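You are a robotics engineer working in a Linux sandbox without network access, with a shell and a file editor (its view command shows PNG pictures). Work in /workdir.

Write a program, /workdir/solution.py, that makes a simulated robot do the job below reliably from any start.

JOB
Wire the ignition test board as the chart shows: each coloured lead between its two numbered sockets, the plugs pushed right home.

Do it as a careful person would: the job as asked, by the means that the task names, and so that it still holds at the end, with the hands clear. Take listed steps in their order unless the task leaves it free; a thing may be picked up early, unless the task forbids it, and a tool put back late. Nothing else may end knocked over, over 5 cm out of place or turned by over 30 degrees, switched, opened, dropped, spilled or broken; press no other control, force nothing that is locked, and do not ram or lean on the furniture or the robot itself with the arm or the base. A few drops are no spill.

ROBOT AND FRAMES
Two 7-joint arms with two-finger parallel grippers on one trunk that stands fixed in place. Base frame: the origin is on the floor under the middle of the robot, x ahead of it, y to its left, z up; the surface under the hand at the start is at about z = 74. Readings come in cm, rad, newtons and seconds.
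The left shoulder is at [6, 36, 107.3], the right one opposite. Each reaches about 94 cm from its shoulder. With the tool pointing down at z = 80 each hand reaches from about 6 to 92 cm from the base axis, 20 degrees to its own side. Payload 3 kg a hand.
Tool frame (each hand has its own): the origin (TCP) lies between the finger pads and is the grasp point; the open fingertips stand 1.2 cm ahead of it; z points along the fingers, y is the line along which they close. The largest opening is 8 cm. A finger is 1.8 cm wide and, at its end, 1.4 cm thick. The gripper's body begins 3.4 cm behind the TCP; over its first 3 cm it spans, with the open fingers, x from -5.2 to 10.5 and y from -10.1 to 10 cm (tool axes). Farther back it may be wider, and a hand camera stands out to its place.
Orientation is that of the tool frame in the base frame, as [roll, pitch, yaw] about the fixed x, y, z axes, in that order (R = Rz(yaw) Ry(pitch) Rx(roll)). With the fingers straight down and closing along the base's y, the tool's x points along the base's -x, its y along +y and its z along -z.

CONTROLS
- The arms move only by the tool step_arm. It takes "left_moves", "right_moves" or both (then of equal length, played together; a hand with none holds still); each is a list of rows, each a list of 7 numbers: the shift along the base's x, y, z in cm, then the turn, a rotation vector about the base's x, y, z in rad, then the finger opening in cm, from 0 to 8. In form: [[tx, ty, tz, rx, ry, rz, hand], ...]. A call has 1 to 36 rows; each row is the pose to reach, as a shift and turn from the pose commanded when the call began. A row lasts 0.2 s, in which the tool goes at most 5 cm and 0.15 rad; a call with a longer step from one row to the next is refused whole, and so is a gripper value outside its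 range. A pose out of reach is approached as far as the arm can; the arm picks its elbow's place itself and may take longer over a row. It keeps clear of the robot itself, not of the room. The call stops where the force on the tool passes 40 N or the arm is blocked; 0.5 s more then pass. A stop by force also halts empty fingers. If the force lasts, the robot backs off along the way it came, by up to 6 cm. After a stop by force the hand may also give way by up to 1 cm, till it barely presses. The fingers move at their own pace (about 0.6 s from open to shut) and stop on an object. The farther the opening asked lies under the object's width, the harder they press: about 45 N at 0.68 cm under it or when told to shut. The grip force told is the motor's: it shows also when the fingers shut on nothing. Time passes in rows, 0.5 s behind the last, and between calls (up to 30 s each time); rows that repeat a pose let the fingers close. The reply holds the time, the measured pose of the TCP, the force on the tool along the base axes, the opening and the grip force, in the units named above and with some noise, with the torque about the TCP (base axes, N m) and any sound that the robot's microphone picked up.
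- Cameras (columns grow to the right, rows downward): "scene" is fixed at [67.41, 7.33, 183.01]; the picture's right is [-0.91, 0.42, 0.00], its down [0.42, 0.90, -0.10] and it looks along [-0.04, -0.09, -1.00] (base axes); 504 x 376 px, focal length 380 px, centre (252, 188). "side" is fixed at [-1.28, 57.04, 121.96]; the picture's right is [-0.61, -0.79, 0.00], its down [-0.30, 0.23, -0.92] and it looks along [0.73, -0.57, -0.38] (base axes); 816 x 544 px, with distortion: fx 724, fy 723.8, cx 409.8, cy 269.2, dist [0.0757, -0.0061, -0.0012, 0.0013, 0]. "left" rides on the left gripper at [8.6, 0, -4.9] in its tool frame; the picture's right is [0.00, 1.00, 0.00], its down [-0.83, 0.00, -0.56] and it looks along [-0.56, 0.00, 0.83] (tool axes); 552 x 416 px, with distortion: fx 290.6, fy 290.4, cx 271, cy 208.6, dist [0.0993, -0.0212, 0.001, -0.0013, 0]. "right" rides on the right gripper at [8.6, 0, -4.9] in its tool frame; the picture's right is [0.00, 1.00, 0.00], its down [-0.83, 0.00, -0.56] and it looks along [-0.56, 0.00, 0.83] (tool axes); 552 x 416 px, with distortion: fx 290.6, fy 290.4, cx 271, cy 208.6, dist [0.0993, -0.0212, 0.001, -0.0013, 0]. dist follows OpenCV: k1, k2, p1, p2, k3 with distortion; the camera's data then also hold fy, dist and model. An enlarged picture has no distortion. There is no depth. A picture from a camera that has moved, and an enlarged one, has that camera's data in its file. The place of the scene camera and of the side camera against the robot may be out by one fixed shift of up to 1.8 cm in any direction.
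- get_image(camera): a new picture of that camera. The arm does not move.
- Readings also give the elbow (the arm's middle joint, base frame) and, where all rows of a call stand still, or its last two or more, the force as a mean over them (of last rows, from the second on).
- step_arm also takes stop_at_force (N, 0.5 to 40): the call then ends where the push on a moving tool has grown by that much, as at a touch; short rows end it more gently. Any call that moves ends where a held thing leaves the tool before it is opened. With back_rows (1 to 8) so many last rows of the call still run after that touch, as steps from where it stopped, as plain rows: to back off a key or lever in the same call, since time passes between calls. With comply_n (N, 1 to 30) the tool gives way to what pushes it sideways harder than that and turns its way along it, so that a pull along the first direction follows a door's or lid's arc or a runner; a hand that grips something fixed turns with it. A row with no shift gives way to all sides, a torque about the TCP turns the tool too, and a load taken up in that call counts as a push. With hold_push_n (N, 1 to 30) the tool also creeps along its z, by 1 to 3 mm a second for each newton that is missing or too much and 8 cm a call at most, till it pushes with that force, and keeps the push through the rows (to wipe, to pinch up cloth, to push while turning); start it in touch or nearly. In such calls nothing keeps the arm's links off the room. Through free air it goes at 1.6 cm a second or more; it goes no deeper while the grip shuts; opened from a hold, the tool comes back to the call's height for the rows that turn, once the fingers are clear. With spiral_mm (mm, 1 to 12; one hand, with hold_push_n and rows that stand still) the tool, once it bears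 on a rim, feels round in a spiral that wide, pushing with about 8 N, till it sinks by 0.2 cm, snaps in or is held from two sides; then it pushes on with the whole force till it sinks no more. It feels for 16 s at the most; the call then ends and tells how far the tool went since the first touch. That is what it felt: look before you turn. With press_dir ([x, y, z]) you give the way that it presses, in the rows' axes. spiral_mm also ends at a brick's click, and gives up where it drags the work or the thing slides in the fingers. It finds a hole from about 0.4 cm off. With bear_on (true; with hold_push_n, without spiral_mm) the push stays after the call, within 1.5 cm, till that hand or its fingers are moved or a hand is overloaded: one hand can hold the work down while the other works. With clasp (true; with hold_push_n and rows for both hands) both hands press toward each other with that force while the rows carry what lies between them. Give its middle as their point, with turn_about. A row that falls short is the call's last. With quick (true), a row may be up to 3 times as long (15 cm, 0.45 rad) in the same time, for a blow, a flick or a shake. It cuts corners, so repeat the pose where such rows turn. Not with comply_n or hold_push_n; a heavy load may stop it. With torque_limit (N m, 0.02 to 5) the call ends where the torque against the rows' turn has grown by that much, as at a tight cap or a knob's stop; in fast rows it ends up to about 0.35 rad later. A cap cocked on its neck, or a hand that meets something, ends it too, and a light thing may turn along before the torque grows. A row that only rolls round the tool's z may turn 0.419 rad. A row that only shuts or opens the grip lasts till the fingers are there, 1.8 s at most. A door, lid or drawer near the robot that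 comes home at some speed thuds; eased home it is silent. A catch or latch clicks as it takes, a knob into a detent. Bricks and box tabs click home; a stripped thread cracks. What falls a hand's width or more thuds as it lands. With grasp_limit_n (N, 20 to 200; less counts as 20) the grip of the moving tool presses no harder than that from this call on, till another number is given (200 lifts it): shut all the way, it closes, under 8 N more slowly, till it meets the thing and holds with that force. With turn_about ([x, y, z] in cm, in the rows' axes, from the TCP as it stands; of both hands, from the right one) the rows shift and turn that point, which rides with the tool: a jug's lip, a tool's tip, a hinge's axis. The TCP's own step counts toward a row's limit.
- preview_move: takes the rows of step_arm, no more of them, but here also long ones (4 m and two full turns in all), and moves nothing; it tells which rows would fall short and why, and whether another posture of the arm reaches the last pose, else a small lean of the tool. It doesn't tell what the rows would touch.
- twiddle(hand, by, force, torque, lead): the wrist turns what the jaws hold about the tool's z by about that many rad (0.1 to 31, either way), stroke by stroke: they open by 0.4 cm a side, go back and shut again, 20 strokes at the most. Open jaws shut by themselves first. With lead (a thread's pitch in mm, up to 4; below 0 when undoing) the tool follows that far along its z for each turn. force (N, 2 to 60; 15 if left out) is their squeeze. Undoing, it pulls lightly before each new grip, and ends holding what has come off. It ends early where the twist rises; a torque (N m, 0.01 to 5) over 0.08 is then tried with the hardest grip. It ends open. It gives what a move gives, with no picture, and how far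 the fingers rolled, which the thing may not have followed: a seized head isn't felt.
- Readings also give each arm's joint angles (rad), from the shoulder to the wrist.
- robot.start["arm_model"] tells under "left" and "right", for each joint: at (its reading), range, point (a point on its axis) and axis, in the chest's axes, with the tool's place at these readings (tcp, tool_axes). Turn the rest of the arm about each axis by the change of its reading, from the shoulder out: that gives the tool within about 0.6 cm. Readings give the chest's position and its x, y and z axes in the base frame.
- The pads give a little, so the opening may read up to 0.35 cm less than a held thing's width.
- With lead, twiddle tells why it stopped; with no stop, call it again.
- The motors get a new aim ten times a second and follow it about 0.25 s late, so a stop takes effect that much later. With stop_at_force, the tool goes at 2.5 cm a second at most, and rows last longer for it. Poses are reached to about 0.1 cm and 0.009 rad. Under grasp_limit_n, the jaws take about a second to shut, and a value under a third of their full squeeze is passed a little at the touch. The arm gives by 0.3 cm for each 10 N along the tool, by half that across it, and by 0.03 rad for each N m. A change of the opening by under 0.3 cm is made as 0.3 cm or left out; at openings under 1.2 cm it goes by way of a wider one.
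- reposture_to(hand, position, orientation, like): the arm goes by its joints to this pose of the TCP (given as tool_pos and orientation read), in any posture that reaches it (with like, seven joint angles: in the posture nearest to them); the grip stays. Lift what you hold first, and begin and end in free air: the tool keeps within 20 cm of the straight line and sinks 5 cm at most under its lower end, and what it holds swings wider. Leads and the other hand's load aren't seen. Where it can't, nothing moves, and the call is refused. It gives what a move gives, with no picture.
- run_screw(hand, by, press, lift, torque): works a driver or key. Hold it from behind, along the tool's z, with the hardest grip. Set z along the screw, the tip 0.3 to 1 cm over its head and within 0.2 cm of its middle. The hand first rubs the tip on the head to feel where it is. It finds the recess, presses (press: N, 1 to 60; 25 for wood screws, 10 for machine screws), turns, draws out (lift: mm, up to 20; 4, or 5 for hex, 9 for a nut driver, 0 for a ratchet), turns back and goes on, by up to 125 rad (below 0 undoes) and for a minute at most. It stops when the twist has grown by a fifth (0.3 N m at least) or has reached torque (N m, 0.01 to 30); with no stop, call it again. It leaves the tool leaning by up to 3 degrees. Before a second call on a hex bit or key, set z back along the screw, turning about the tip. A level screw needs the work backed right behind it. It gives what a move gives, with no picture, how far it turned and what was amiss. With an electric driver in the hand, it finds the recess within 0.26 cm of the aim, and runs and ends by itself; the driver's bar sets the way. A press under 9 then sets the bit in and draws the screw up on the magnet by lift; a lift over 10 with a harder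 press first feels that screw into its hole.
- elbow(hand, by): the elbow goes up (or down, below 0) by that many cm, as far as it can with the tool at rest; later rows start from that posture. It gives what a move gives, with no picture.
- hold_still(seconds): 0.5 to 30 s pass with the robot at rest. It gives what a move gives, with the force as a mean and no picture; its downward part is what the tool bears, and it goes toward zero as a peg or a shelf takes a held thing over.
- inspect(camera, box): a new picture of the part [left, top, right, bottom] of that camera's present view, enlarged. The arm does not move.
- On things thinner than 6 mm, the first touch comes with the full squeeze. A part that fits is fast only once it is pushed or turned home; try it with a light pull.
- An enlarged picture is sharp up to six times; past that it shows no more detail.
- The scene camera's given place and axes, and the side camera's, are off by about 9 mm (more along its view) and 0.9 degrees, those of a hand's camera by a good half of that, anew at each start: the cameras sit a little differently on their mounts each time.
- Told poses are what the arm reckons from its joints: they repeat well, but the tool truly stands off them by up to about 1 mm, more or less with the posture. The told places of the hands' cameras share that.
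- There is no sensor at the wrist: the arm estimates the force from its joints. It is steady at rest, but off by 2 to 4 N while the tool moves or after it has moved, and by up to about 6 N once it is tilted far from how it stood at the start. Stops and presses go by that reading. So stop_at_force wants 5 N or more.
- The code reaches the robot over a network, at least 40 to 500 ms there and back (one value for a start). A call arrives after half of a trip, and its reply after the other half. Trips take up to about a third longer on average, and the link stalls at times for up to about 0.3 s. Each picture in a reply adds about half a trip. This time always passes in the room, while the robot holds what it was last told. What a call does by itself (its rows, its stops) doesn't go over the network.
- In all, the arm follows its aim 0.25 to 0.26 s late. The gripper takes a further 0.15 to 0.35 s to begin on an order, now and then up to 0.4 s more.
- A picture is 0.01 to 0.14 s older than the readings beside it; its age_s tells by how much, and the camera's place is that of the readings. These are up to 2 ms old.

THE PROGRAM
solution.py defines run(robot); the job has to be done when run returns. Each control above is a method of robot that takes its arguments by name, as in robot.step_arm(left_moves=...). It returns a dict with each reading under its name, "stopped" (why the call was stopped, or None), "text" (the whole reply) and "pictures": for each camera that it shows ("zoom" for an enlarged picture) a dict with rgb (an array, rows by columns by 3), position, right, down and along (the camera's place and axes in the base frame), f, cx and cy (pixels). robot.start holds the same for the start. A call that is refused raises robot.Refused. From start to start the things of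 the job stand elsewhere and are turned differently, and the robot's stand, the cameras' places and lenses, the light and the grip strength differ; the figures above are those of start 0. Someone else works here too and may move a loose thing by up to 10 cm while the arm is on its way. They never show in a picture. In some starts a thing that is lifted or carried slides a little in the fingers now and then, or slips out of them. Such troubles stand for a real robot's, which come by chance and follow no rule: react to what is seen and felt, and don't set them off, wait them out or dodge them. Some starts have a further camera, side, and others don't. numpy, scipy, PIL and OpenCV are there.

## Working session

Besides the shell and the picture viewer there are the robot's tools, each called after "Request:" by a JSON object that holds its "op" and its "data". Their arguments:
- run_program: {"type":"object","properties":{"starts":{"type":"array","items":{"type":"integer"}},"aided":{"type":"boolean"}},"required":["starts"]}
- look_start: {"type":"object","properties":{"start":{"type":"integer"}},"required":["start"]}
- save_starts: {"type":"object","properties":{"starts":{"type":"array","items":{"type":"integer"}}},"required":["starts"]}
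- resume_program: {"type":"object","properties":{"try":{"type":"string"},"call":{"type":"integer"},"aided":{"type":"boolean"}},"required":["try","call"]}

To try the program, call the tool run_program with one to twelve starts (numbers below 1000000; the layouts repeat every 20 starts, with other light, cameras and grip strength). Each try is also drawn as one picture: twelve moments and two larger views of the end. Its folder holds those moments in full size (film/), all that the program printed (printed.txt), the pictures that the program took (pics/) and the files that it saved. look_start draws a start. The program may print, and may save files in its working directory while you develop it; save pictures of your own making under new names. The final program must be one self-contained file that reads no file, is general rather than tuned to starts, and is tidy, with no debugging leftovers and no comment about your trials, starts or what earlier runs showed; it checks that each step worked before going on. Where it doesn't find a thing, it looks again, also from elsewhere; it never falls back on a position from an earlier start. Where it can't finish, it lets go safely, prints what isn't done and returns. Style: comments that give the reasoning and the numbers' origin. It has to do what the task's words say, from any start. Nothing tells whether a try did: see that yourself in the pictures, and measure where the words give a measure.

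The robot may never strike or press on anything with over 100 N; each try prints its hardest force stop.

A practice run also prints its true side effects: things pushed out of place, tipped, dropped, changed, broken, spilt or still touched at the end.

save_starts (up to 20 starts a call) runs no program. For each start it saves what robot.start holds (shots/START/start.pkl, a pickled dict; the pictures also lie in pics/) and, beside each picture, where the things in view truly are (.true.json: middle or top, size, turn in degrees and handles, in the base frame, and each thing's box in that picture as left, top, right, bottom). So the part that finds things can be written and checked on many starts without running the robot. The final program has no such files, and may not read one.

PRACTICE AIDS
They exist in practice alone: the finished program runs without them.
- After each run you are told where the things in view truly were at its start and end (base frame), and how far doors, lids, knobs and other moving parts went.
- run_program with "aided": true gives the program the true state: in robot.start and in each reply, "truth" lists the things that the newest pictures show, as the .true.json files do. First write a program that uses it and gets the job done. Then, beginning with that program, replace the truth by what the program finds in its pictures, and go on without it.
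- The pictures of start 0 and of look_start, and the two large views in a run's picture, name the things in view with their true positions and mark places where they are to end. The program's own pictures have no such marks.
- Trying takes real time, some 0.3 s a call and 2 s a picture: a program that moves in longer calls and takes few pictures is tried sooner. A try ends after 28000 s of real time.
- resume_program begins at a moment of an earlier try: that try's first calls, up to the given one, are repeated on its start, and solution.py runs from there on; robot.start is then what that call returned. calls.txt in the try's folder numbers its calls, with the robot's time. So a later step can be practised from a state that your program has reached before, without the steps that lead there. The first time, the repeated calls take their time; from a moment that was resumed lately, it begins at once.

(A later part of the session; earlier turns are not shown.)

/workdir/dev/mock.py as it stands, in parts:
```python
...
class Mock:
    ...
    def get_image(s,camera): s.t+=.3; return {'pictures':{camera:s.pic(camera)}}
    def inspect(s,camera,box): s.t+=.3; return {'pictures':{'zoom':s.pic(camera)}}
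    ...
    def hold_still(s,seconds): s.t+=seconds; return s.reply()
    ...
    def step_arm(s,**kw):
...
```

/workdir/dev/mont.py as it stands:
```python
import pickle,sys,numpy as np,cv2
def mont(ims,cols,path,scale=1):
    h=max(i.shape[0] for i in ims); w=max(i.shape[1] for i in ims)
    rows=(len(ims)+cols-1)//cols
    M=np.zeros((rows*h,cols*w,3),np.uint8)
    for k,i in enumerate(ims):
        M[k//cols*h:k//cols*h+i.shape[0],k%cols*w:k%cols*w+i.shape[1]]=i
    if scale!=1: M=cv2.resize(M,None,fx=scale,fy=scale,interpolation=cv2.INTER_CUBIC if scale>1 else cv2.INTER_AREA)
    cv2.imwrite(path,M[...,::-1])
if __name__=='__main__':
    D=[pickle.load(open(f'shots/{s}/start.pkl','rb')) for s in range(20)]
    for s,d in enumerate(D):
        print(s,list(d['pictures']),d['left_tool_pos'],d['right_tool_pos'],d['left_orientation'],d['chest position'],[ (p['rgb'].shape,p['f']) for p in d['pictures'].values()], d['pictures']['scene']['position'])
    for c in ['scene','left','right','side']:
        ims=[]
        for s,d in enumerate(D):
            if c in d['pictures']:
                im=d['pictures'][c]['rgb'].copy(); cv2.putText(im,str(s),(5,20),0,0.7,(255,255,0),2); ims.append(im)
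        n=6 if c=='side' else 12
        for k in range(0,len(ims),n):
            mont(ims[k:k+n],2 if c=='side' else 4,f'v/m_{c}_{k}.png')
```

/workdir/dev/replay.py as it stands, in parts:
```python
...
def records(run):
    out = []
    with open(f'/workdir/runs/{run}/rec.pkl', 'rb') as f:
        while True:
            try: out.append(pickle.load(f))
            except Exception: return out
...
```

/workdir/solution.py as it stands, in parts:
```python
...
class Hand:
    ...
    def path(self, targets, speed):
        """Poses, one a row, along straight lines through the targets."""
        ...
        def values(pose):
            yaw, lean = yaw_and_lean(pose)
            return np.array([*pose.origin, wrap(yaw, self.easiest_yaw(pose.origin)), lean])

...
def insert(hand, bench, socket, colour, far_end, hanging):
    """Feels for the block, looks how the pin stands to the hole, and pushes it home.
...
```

View /tmp/m.png

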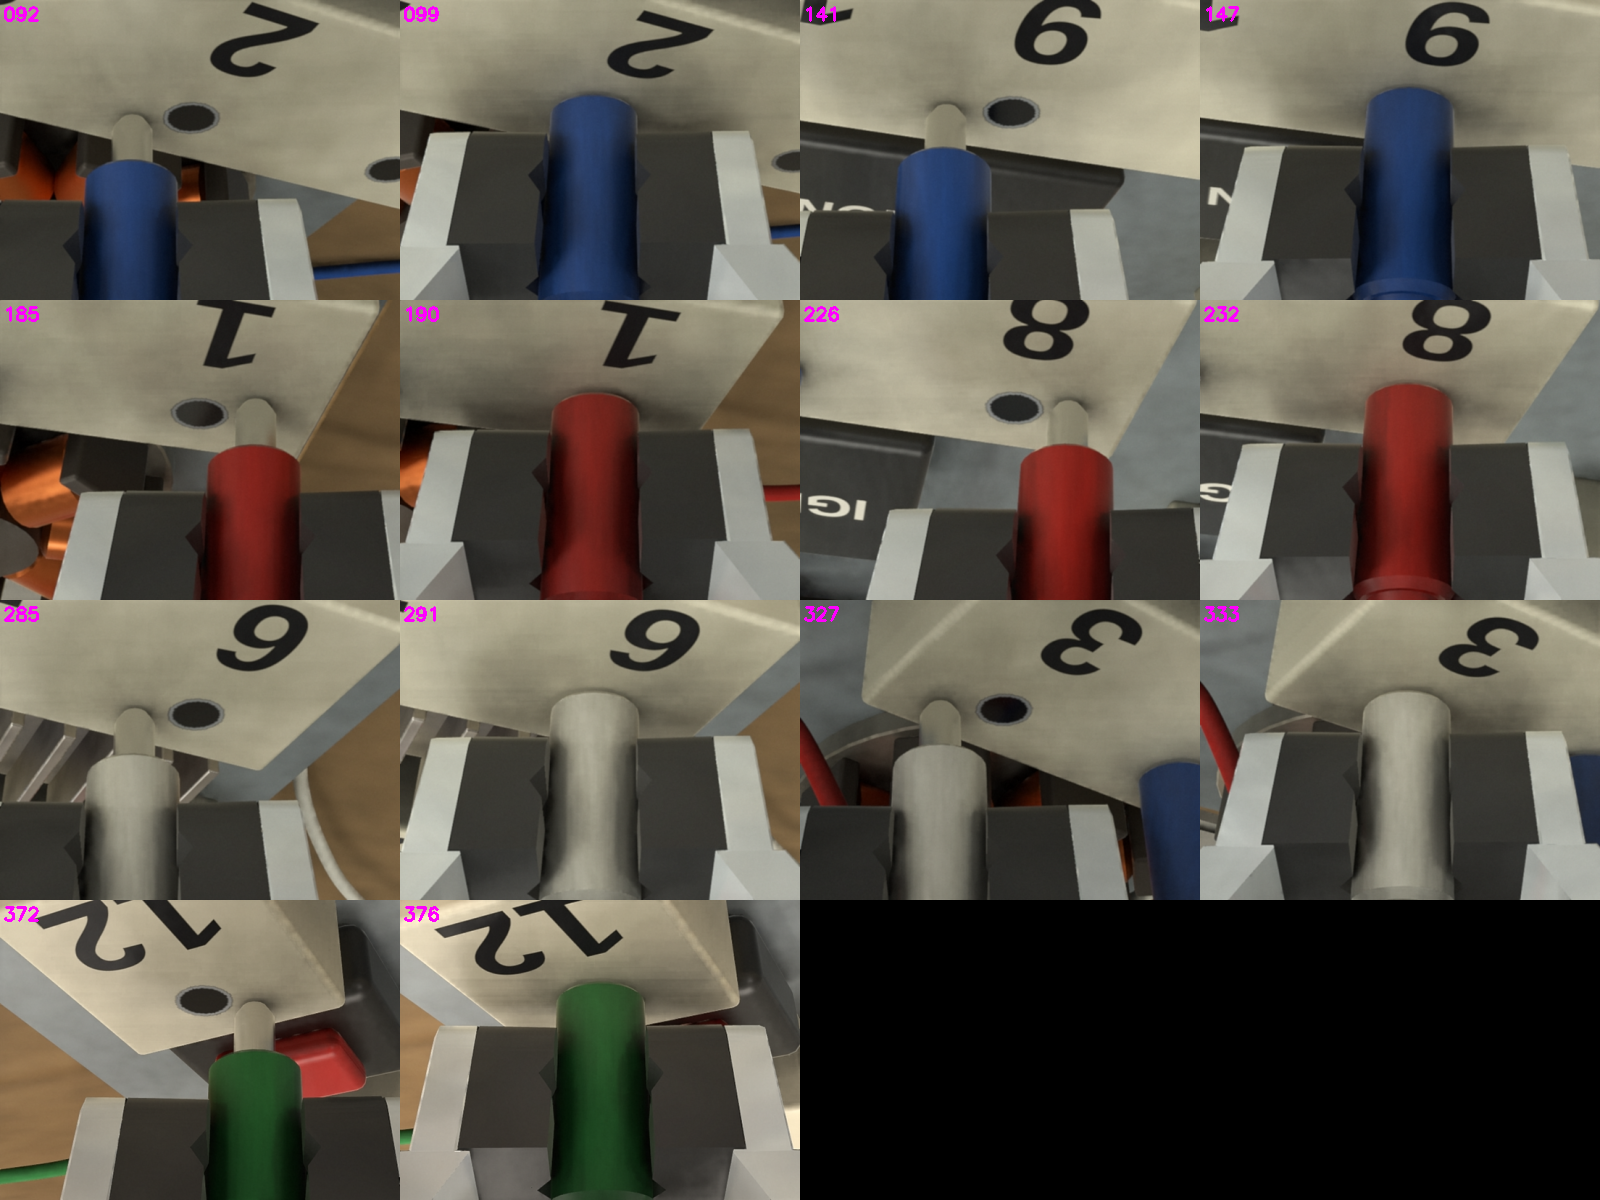

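```bash
cd /workdir && grep -n "^def leave_home" -B2 -A30 solution.py; grep -n "^def leave_plug" -A22 solution.py; grep -n "^def find_hole" -A45 solution.py; python3 - <<'E'
import sys,glob,os,collections; sys.path.insert(0,'dev')
from replay import *
Z=collections.Counter()
for d in sorted(glob.glob('runs/01[3-9]_*')+glob.glob('runs/02*')):
    if not os.path.exists(d+'/rec.pkl'): continue
    R=records(os.path.basename(d))
    T=[r[3]['truth'] for r in R[-30:] if r[3].get('truth')]
    seen={}
    for t in T:
        for x in t:
            if x['name'].endswith('plug') and 79<x['centre'][2]<79.8: seen[(x['name'],round(x['centre'][0]),round(x['centre'][1]))]=x['centre'][2]
    Z.update(seen.values())
print(sorted(Z.items()))
E
ls runs/031_start6018/pics | grep png | tr '\n' ' '
```

```text
1489-
1490-
1491:def leave_home(hand):
1492-    """Lets go of a seated plug, and pushes it again if a tug may have lifted it."""
1493-    home = hand.pose
1494-    if not leave_plug(hand) and "pop" not in hand.sounds:
1495-        if take_seated(hand, home):
1496-            hand.feel(home.shifted(-2 * UP), force=25, step=0.25)
1497-        leave_plug(hand)
1498-
1499-
1500-def touch_down(hand, beside, way):
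1501-    """Goes that way with the plug, and on till its pin stands on the block."""
1502-    hand.travel(*way, beside.shifted(1.2 * UP), beside.shifted(1.2 * UP), speed=CARRY)
1503-    check_grip(hand)
1504-    if not hand.feel(beside.shifted(-1.2 * UP), force=6, step=0.2):
1505-        raise Trouble("the pin did not meet the block")
1506-
1507-
1508-def find_hole(hand, hole, aim):
1509-    """Pushes at the pose `aim`, and if need be round it; True once the plug is home."""
1510-    # A hole takes a pin that is 0.2 cm off. Unseen, a pin is up to 0.35 cm off lengthwise
1511-    # of the pads and half that across.
1512-    for offset in ((0, 0), (-0.3, 0), (0.3, 0), (0, 0.25), (0, -0.25)):
1513-        mouth = aim.shifted(turn("z", yaw_and_lean(aim)[0]) @ (*offset, 0))
1514-        hand.move(mouth.shifted(0.4 * UP), mouth.shifted(0.4 * UP))
1515-        hand.settle(mouth.shifted(0.4 * UP))
1516-        check_grip(hand)
1517-        if push_home(hand, hole, mouth):
1518-            return True
1519-        hand.move(mouth.shifted(0.6 * UP), speed=0.5)
1520-    return False
1521-
1467:def leave_plug(hand):
1468-    """Lets go of a seated plug; False if something tugged at the fingers on the way out."""
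1469-    hand.grip(1.9)
1470-    *low, top = way_off(hand, hand.pose)
1471-    caught = hand.feel(*low, force=8)   # a plug takes 8 N or more to pull out
1472-    for opening in (3.0, 4.5):
1473-        if not hand.feel(top, force=6):
1474-            break
1475-        caught = True
1476-        if hand.pose.origin[2] > low[-1].origin[2] - 0.5:   # over the neighbours by now
1477-            hand.grip(opening)
1478-    hand.move(top, top.shifted(4 * UP), speed=1.5)
1479-    return not caught
1480-
1481-
1482-def take_seated(hand, pose):
1483-    """Shuts the fingers on a seated plug, coming in the way they leave; True if they have it."""
1484-    *low, top = way_off(hand, pose)
1485-    hand.travel(top.shifted(5 * UP), top, opening=2.0)
1486-    if not hand.feel(*low[::-1], pose, force=12):
1487-        hand.grip(0)
1488-    return holds_plug(hand)
1489-
1508:def find_hole(hand, hole, aim):
1509-    """Pushes at the pose `aim`, and if need be round it; True once the plug is home."""
1510-    # A hole takes a pin that is 0.2 cm off. Unseen, a pin is up to 0.35 cm off lengthwise
1511-    # of the pads and half that across.
1512-    for offset in ((0, 0), (-0.3, 0), (0.3, 0), (0, 0.25), (0, -0.25)):
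1513-        mouth = aim.shifted(turn("z", yaw_and_lean(aim)[0]) @ (*offset, 0))
1514-        hand.move(mouth.shifted(0.4 * UP), mouth.shifted(0.4 * UP))
1515-        hand.settle(mouth.shifted(0.4 * UP))
1516-        check_grip(hand)
1517-        if push_home(hand, hole, mouth):
1518-            return True
1519-        hand.move(mouth.shifted(0.6 * UP), speed=0.5)
1520-    return False
1521-
1522-
1523-def insert(hand, bench, socket, colour, far_end, hanging):
1524-    """Feels for the block, looks how the pin stands to the hole, and pushes it home.
1525-
1526-    `far_end` is where the lead's other plug is, or where it is to land if it is `hanging`.
1527-    """
1528-    hole, lean, tip = bench.hole(socket), SLANT, TIP_AHEAD
1529-    failed, searches, wrong_colour = [], 0, 0   # `failed` has the headings that did not work
1530-    for attempt in range(6):
1531-        yaw, beside = min(stances(hand, bench, socket, lean, tip, far_end),
1532-                          key=lambda stance: sum(abs(stance[0] - other) < 25 for other in failed))
1533-        way = [hand.eased(beside.shifted(height * UP)) for height in (13, 6)]
1534-        if attempt == 0 and hanging:
1535-            land_far_end(hand, bench, far_end, way.pop(0))
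1536-        elif attempt == 0:
1537-            way.insert(0, hand.upright((hand.pose.origin + way[0].origin) / 2))
1538-        elif hand.distance_to(beside) > 3:
1539-            way = [hand.eased(hand.pose.shifted(height * UP)) for height in (5, 12)] + way
1540-        else:
1541-            way = []
1542-        try:
1543-            touch_down(hand, beside, way)
1544-        except OutOfReach:
1545-            failed.append(yaw)
1546-            continue
1547-        touching = hand.pose
1548-        expected = touching.to_base(tip)
1549-        close = look_closely(hand, hole, np.array([*expected[:2], hole[2]]))
1550-        seen, (place, tilt, score) = close.hole_seen(), close.plug_on_block()
1551-        hand.move(touching.shifted(0.45 * UP))
1552-        if expected[2] - hole[2] > 0.9:     # it stands on a cord or on another plug
1553-            failed.append(yaw)
[(79.1, 1), (79.2, 142), (79.3, 6), (79.4, 3), (79.5, 4), (79.6, 6), (79.7, 5)]
000_left.png 000_right.png 000_scene.png 000_side.png 005_left.png 008_left.png 010_left.png 013_left.png 015_left.png 018_left.png 022_right.png 025_right.png 027_right.png 030_right.png 032_right.png 037_left.png 038_zoom.png 039_zoom.png 045_left.png 047_left.png 053_right.png 055_right.png 062_left.png 064_left.png 067_left.png 093_zoom.png 098_zoom.png 108_left.png 110_left.png 114_left.png 137_zoom.png 142_zoom.png 151_left.png 153_left.png 155_left.png 179_zoom.png 186_zoom.png 194_left.png 196_left.png 199_left.png 221_zoom.png 226_zoom.png 234_left.png 236_left.png 238_left.png 261_zoom.png 265_zoom.png 273_left.png 275_left.png 277_left.png 298_zoom.png 302_zoom.png 308_zoom.png 322_right.png 324_right.png 327_right.png 337_right.png 339_right.png 341_right.png 356_right.png 358_right.png 373_right.png 375_right.png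 377_right.png 399_zoom.png 404_zoom.png 408_zoom.png 415_right.png 417_right.png 420_right.png 441_zoom.png 448_zoom.png 455_right.png 457_right.png 459_right.png 481_zoom.png 491_right.png 493_right.png 495_right.png 517_zoom.png 523_zoom.png 530_right.png 532_right.png 534_right.png 554_zoom.png 560_zoom.png 568_right.png 570_right.png 585_right.png 587_right.png 589_right.png 611_zoom.png 617_zoom.png 625_right.png 627_right.png 630_right.png 651_zoom.png 655_zoom.png 665_zoom.png 667_zoom.png 669_zoom.png 674_zoom.png 676_zoom.png 678_zoom.png 
```

View /workdir/runs/031_start6018/film.png

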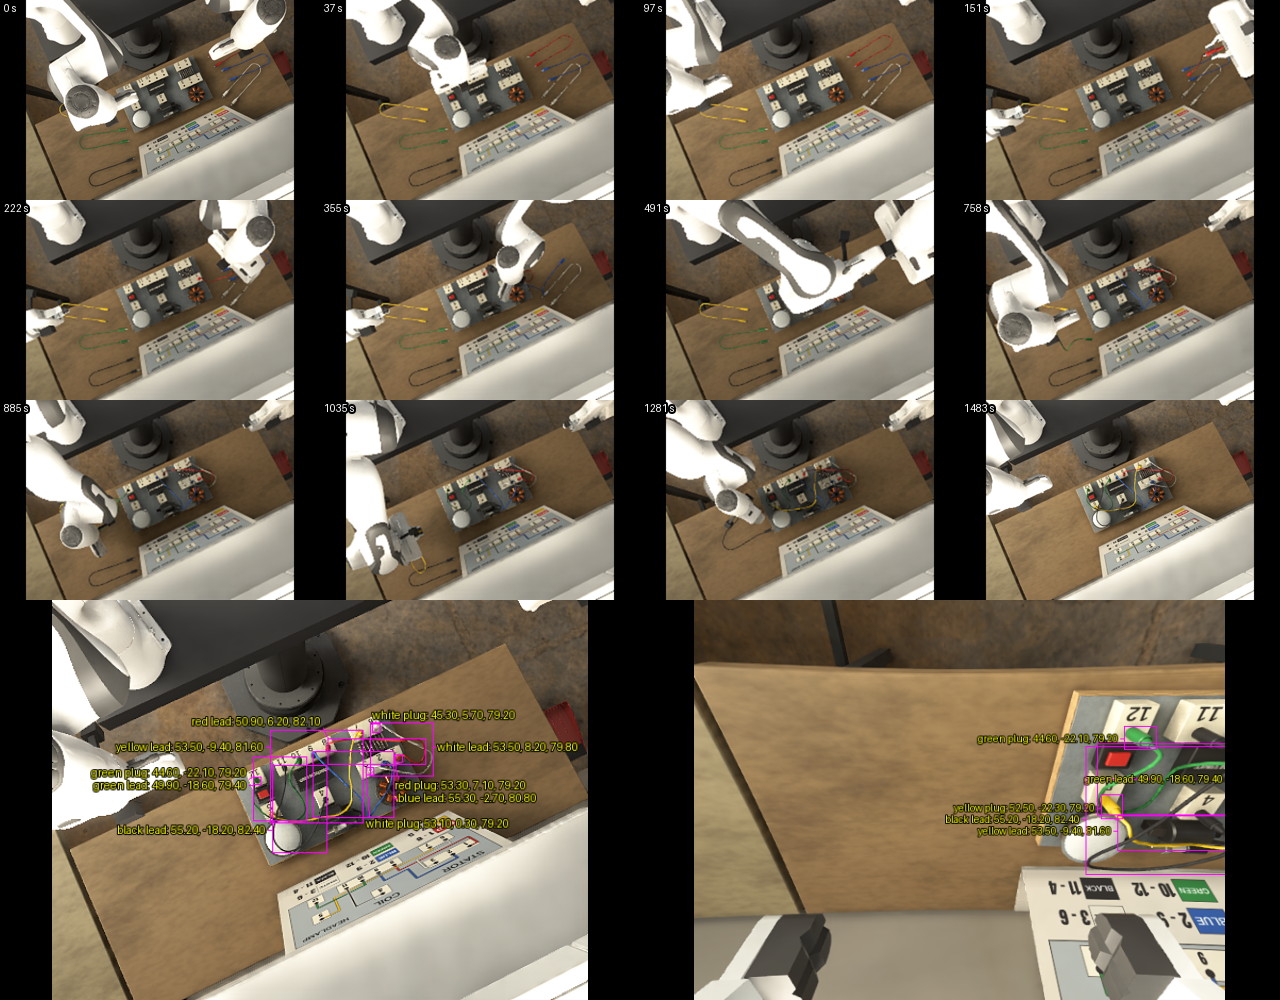

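```bash
cd /workdir && grep -n "^def tool_axes" -A10 solution.py; grep -n "^def push_home" -A42 solution.py; grep -n "    def travel" -A22 solution.py; grep -n "    def look" -A8 solution.py; ls runs/031_start6001/pics | head -8 | tr '\n' ' '; tail -2 runs/031_start6001/calls.txt; python3 - <<'E'
import cv2,sys,glob,os,numpy as np
sys.path.insert(0,'dev')
from mont import mont
d='runs/031_start6018/pics/'
ims=[]
for n in ['298_zoom','302_zoom','308_zoom','327_right','337_right','341_right','356_right','377_right','399_zoom','404_zoom','408_zoom','441_zoom','448_zoom','481_zoom','495_right','517_zoom']:
    im=cv2.imread(d+n+'.png')[...,::-1].copy()
    im=cv2.resize(im,(400,300),interpolation=cv2.INTER_AREA); cv2.putText(im,n,(3,20),0,.6,(255,0,255),2); ims.append(im)
mont(ims,4,'/tmp/m.png')
E
```

```text
40:def tool_axes(yaw, lean=0.0):
41-    """Axes of a tool whose camera looks along the heading `yaw` (degrees).
42-
43-    With lean 0 the fingers point straight down. A positive lean swings them
44-    toward the heading and lowers the camera, a negative one raises it.
45-    """
46-    return turn("z", yaw) @ turn("y", -lean) @ np.diag([-1.0, 1.0, -1.0])
47-
48-
49-def yaw_and_lean(pose):
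50-    yaw = heading(pose.axes[:, 1]) - 90
1437:def push_home(hand, hole, mouth):
1438-    """Pushes the pin in from the pose that has it in the hole's mouth; True if it is home."""
1439-    tip, (yaw, lean) = mouth.to_local(hole), yaw_and_lean(mouth)
1440-    rocks = [7, -7] if lean <= SLANT + 1 else [-7, 7]
1441-    axes, regripped = mouth.axes, False
1442-    hand.sounds.discard("snap")
1443-    while True:
1444-        # A plug snaps in at under 21 N, up to 0.3 cm before it is right home.
1445-        force = 33 if regripped else 25
1446-        hand.feel(Frame(hand.pose.origin - 2.5 * UP, axes), force=force, step=0.25)
1447-        snapped, travel = "snap" in hand.sounds, (hole - hand.pose.to_base(tip))[2]
1448-        depth, score = look_closely(hand, hole, hole).depth_in_hole()
1449-        seen_home = travel > 0.75 and depth > PIN_LENGTH - 0.08 and score > 0.5
1450-        if seen_home or snapped and (travel > PIN_LENGTH - 0.07 or regripped):
1451-            return True
1452-        if not regripped and (snapped or min(travel, depth) > 0.65):    # it stands by itself
1453-            # It is askew or has slid in the fingers; a new grip cures both.
1454-            hand.grip(1.7)
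1455-            again = Frame.placing(TIP_AHEAD, hole - 0.7 * UP, axes)
1456-            again.origin[:2] = hand.pose.origin[:2]
1457-            hand.move(again, again)
1458-            hand.grip(0)
1459-            tip, regripped = again.to_local(hole - 0.7 * UP), True
1460-        elif travel > 0.3 and rocks:    # a pin that is 5 degrees askew jams half way
1461-            axes = tool_axes(yaw, lean + rocks.pop(0))
1462-            hand.feel(Frame.placing(hand.pose.to_local(hole), hole, axes), force=20)
1463-        else:
1464-            return False
1465-
1466-
1467-def leave_plug(hand):
1468-    """Lets go of a seated plug; False if something tugged at the fingers on the way out."""
1469-    hand.grip(1.9)
1470-    *low, top = way_off(hand, hand.pose)
1471-    caught = hand.feel(*low, force=8)   # a plug takes 8 N or more to pull out
1472-    for opening in (3.0, 4.5):
1473-        if not hand.feel(top, force=6):
1474-            break
1475-        caught = True
1476-        if hand.pose.origin[2] > low[-1].origin[2] - 0.5:   # over the neighbours by now
1477-            hand.grip(opening)
1478-    hand.move(top, top.shifted(4 * UP), speed=1.5)
1479-    return not caught
363:    def travel(self, *targets, **options):
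364-        """Like move, but the wrist turns the way round that its range allows."""
365-        def values(pose):
366-            yaw, lean = yaw_and_lean(pose)
367-            return np.array([*pose.origin, wrap(yaw, self.easiest_yaw(pose.origin)), lean])
368-
369-        poses = []
370-        for start, end in itertools.pairwise(map(values, (self.pose, *targets))):
371-            parts = int(abs(end - start)[3:].max() / 50) + 1
372-            poses += [Frame(step[:3], tool_axes(*step[3:]))
373-                      for step in np.linspace(start, end, parts + 1)[1:]]
374-        self.move(*poses, **options)
375-
376-    def raise_elbow(self):
377-        """The arm lets its elbow stray aside, which winds it up; this puts it back on top."""
378-        aside = unit(np.cross(UP, self.pose.to_base(WRIST) - self.shoulder))
379-        off = (self.reading[self.name + "_elbow"] - self.shoulder) @ aside
380-        # Past a quarter turn of the third joint, the way up would wind it further.
381-        if abs(off) > 5 and abs(self.joints[2]) < 1.4:
382-            with contextlib.suppress(Trouble):
383-                self.call(self.robot.elbow, hand=self.name, by=25)
384-
385-    def pose_at(self, joints):
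444:    def look(self):
445-        picture = self.robot.get_image(camera=self.name)["pictures"][self.name]
446-        self.view = View(picture, self)
447-        return self.view
448-
449-    def zoom(self, point, span):
450-        """An enlarged picture that is `span` cm high at that point."""
451-        last = self.view
452-        last.correct(self.mount_error)
000_left.json 000_left.png 000_right.json 000_right.png 000_scene.json 000_scene.png 000_side.json 000_side.png 549 1074.5 s inspect
550 1077.6 s step_arm
```

View /tmp/m.png

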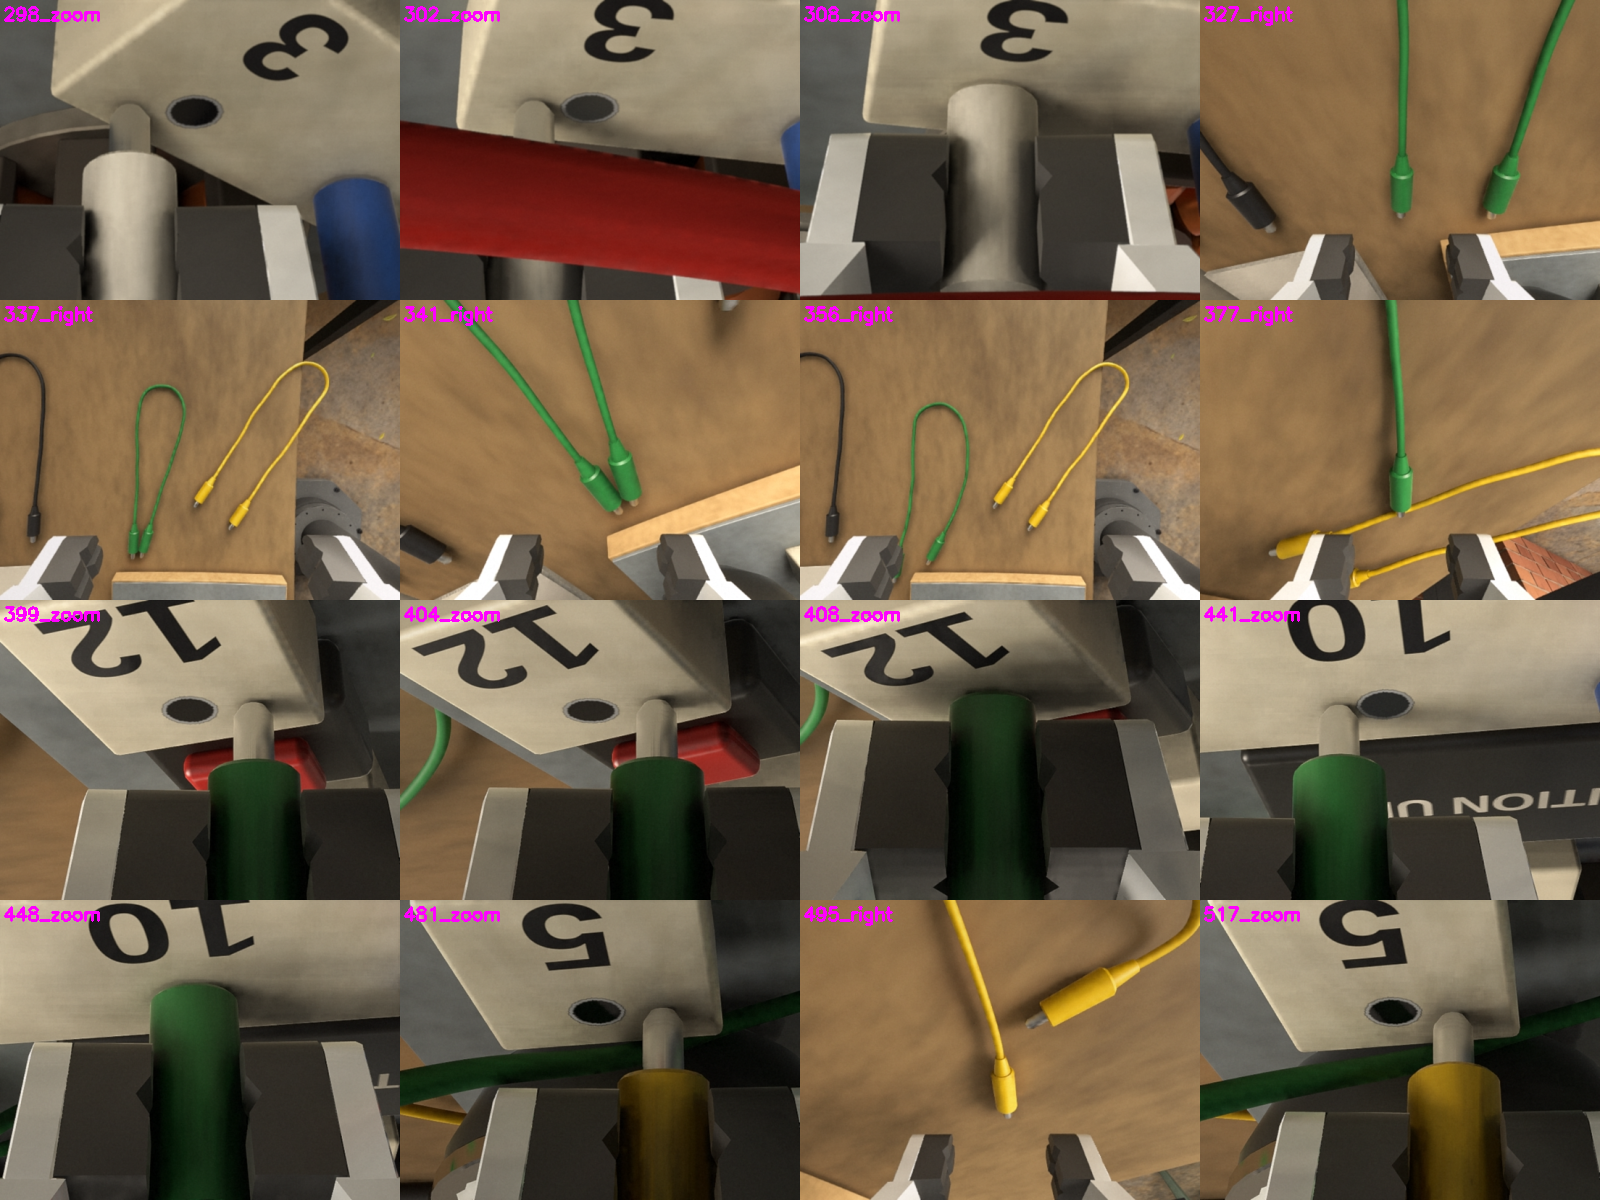

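```bash
cd /workdir && cmp solution.py dev/final_031.py && cat > solution.py <<'E'
import numpy as np
from scipy.spatial.transform import Rotation as R
def axes(yaw, lean): return (R.from_euler('z', yaw, degrees=True) * R.from_euler('y', -lean, degrees=True)).as_matrix() @ np.diag([-1., 1, -1])
def run(robot):
    r = robot.hold_still(seconds=0.5)
    def go(p, A):
        nonlocal r
        p0 = np.array(r['left_tool_pos']); A0 = R.from_euler('xyz', r['left_orientation'])
        d = p - p0; w = (R.from_matrix(A) * A0.inv()).as_rotvec(); n = int(max(np.linalg.norm(d) / 2, np.linalg.norm(w) / .08)) + 2
        r = robot.step_arm(left_moves=[[*(d * k / n), *(w * k / n), 8] for k in list(range(1, n + 1)) + [n]]); print(r['stopped'], r['left_tool_pos'])
    hole = np.array([39.2, 5.7, 78.0])
    for yaw, h in ((-62, 14), (-62, 5), (-62, 3), (-55, 4)):
        A = axes(yaw, 50); cam = hole - 19 * np.array([np.cos(np.radians(yaw)), np.sin(np.radians(yaw)), 0]) + (0, 0, h)
        go(cam - A @ (8.6, 0, -4.9), A)
        if h < 10:
            p = robot.get_image(camera='left')['pictures']['left']; v = hole + (-.1, 1.2, 1.3) - p['position']
            u, w = p['cx'] + p['f'] * (v @ p['right']) / (v @ p['along']), p['cy'] + p['f'] * (v @ p['down']) / (v @ p['along'])
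            robot.inspect(camera='left', box=[int(u - 60), int(w - 45), int(u + 60), int(w + 45)])
E
```

```text
(no output)
```

Request:
{"op": "resume_program", "data": {"try": "031_start6001", "call": 550}}

```text
start 6001: the program ran to its end; ended at 1087 s after 11 calls; force stops 0; side effects: none; picture: runs/032_start6001/film.png
truly, at the start (base frame, cm): red lead middle [32.9, 32.0, 74.3]; red plug middle [30.6, 20.5, 74.6], turned -179.0 degrees; red plug middle [35.8, 20.6, 74.6], turned 2.0 degrees; blue lead middle [45.4, 36.0, 74.3]; blue plug middle [39.3, 25.9, 74.6], turned 162.0 degrees; blue plug middle [44.2, 24.3, 74.6], turned 161.0 degrees; white lead middle [57.3, 35.4, 74.3]; white plug middle [54.9, 23.8, 74.6], turned -179.0 degrees; white plug middle [60.1, 23.9, 74.6], turned 1.0 degrees; yellow lead middle [29.6, -42.5, 74.3]; yellow plug middle [30.3, -30.7, 74.6], turned 164.0 degrees; yellow plug middle [35.3, -32.1, 74.6], turned -16.0 degrees; green lead middle [40.9, -43.7, 74.3]; green plug middle [41.9, -32.0, 74.6], turned 163.0 degrees; green plug middle [46.8, -33.5, 74.6], turned -17.0 degrees; black lead middle [51.3, -39.8, 74.3]
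truly, at the end (base frame, cm): red lead middle [40.5, 3.8, 80.5]; red plug middle [31.7, -0.9, 79.2], turned 66.0 degrees; red plug middle [38.6, 12.5, 79.2], turned -157.0 degrees; blue lead middle [41.6, 2.7, 79.9]; blue plug middle [32.0, -4.3, 79.2], turned -176.0 degrees; blue plug middle [38.9, 9.1, 79.2], turned -149.0 degrees; white lead middle [39.0, 13.4, 80.0]; white plug middle [30.8, 10.3, 79.2], turned -151.0 degrees; white plug middle [39.2, 5.7, 79.3], turned 5.0 degrees; yellow lead middle [40.1, -4.9, 81.5]; yellow plug middle [31.1, 6.8, 79.2], turned 35.0 degrees; yellow plug middle [41.1, -16.8, 79.2], turned -7.0 degrees; green lead middle [39.3, -11.9, 80.7]; green plug middle [32.3, -7.6, 79.2], turned 96.0 degrees; green plug middle [33.1, -17.4, 79.2], turned -16.0 degrees; black lead middle [42.3, -13.2, 81.6]
None [37.44, 23.42, 97.8]
None [37.44, 22.91, 97.08]
None [34.71, 14.29, 84.46]
None [33.56, 13.67, 85.38]
```

```bash
cd /workdir && cp solution.py dev/probe.py && cp dev/final_031.py solution.py && ls runs | tail -2 && ls runs/$(ls runs | tail -1)/pics | grep png | tail -8
```

```text
031_start6018
032_start6001
610_left.png
611_zoom.png
613_left.png
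614_zoom.png
616_left.png
617_zoom.png
```

```bash
cd /workdir && cmp solution.py dev/final_031.py && echo restored; python3 - <<'E'
import cv2,numpy as np
d='runs/032_start6001/pics/'
ims=[cv2.resize(cv2.imread(d+n+'.png'),None,fx=1.45,fy=1.45,interpolation=cv2.INTER_CUBIC) for n in ('614_zoom','617_zoom')]
h=min(i.shape[0] for i in ims); cv2.imwrite('/tmp/m.png',np.hstack([i[:h] for i in ims]))
E
cat runs/032_start6001/pics/614_zoom.json runs/032_start6001/pics/617_zoom.json
```

```text
restored
{"position": [30.24, 22.44, 81.01], "right": [0.8828, 0.4698, 0.0015], "down": [0.0436, -0.085, 0.9954], "along": [0.4678, -0.8787, -0.0955], "f": 1342.0, "cx": 239.2, "cy": 211.4, "age_s": 0.045}{"position": [28.12, 21.22, 81.94], "right": [0.818, 0.5752, -0.0006], "down": [0.0555, -0.078, 0.9954], "along": [0.5725, -0.8142, -0.0957], "f": 1342.9, "cx": 225.4, "cy": 275.7, "age_s": 0.051}
```

View /tmp/m.png

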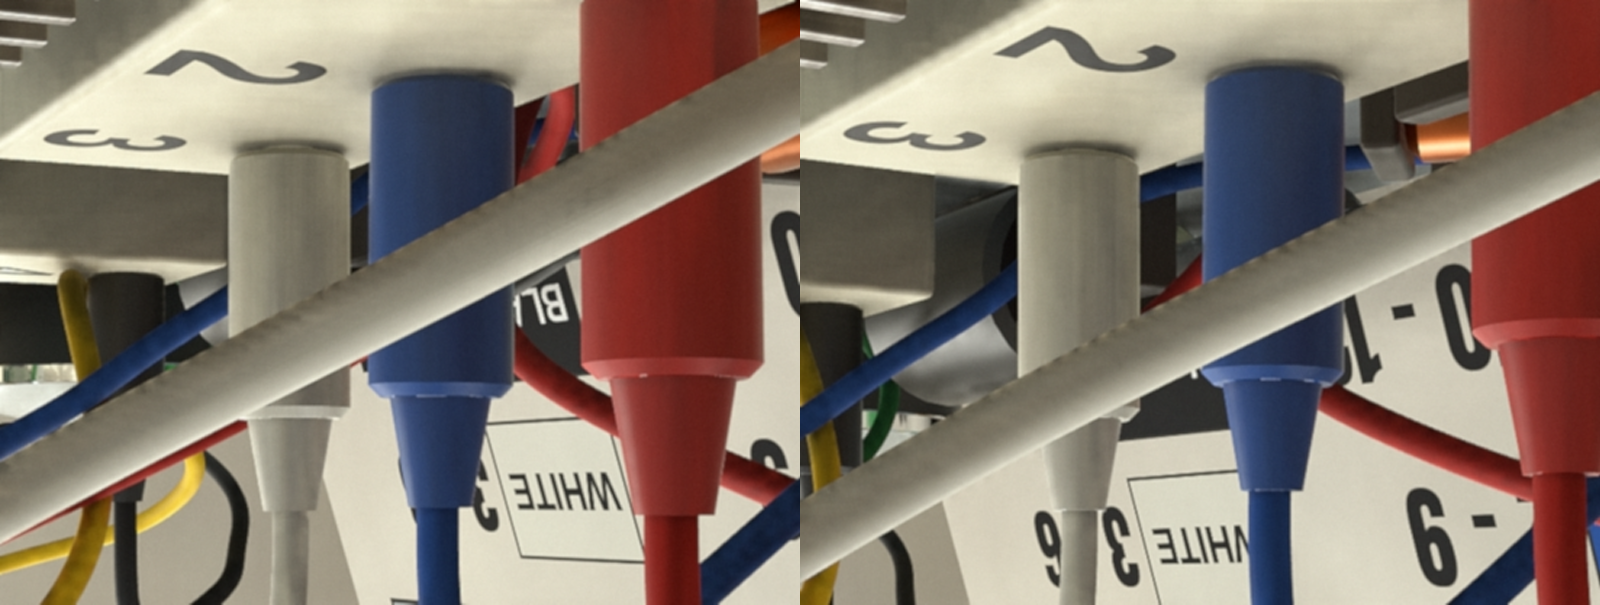

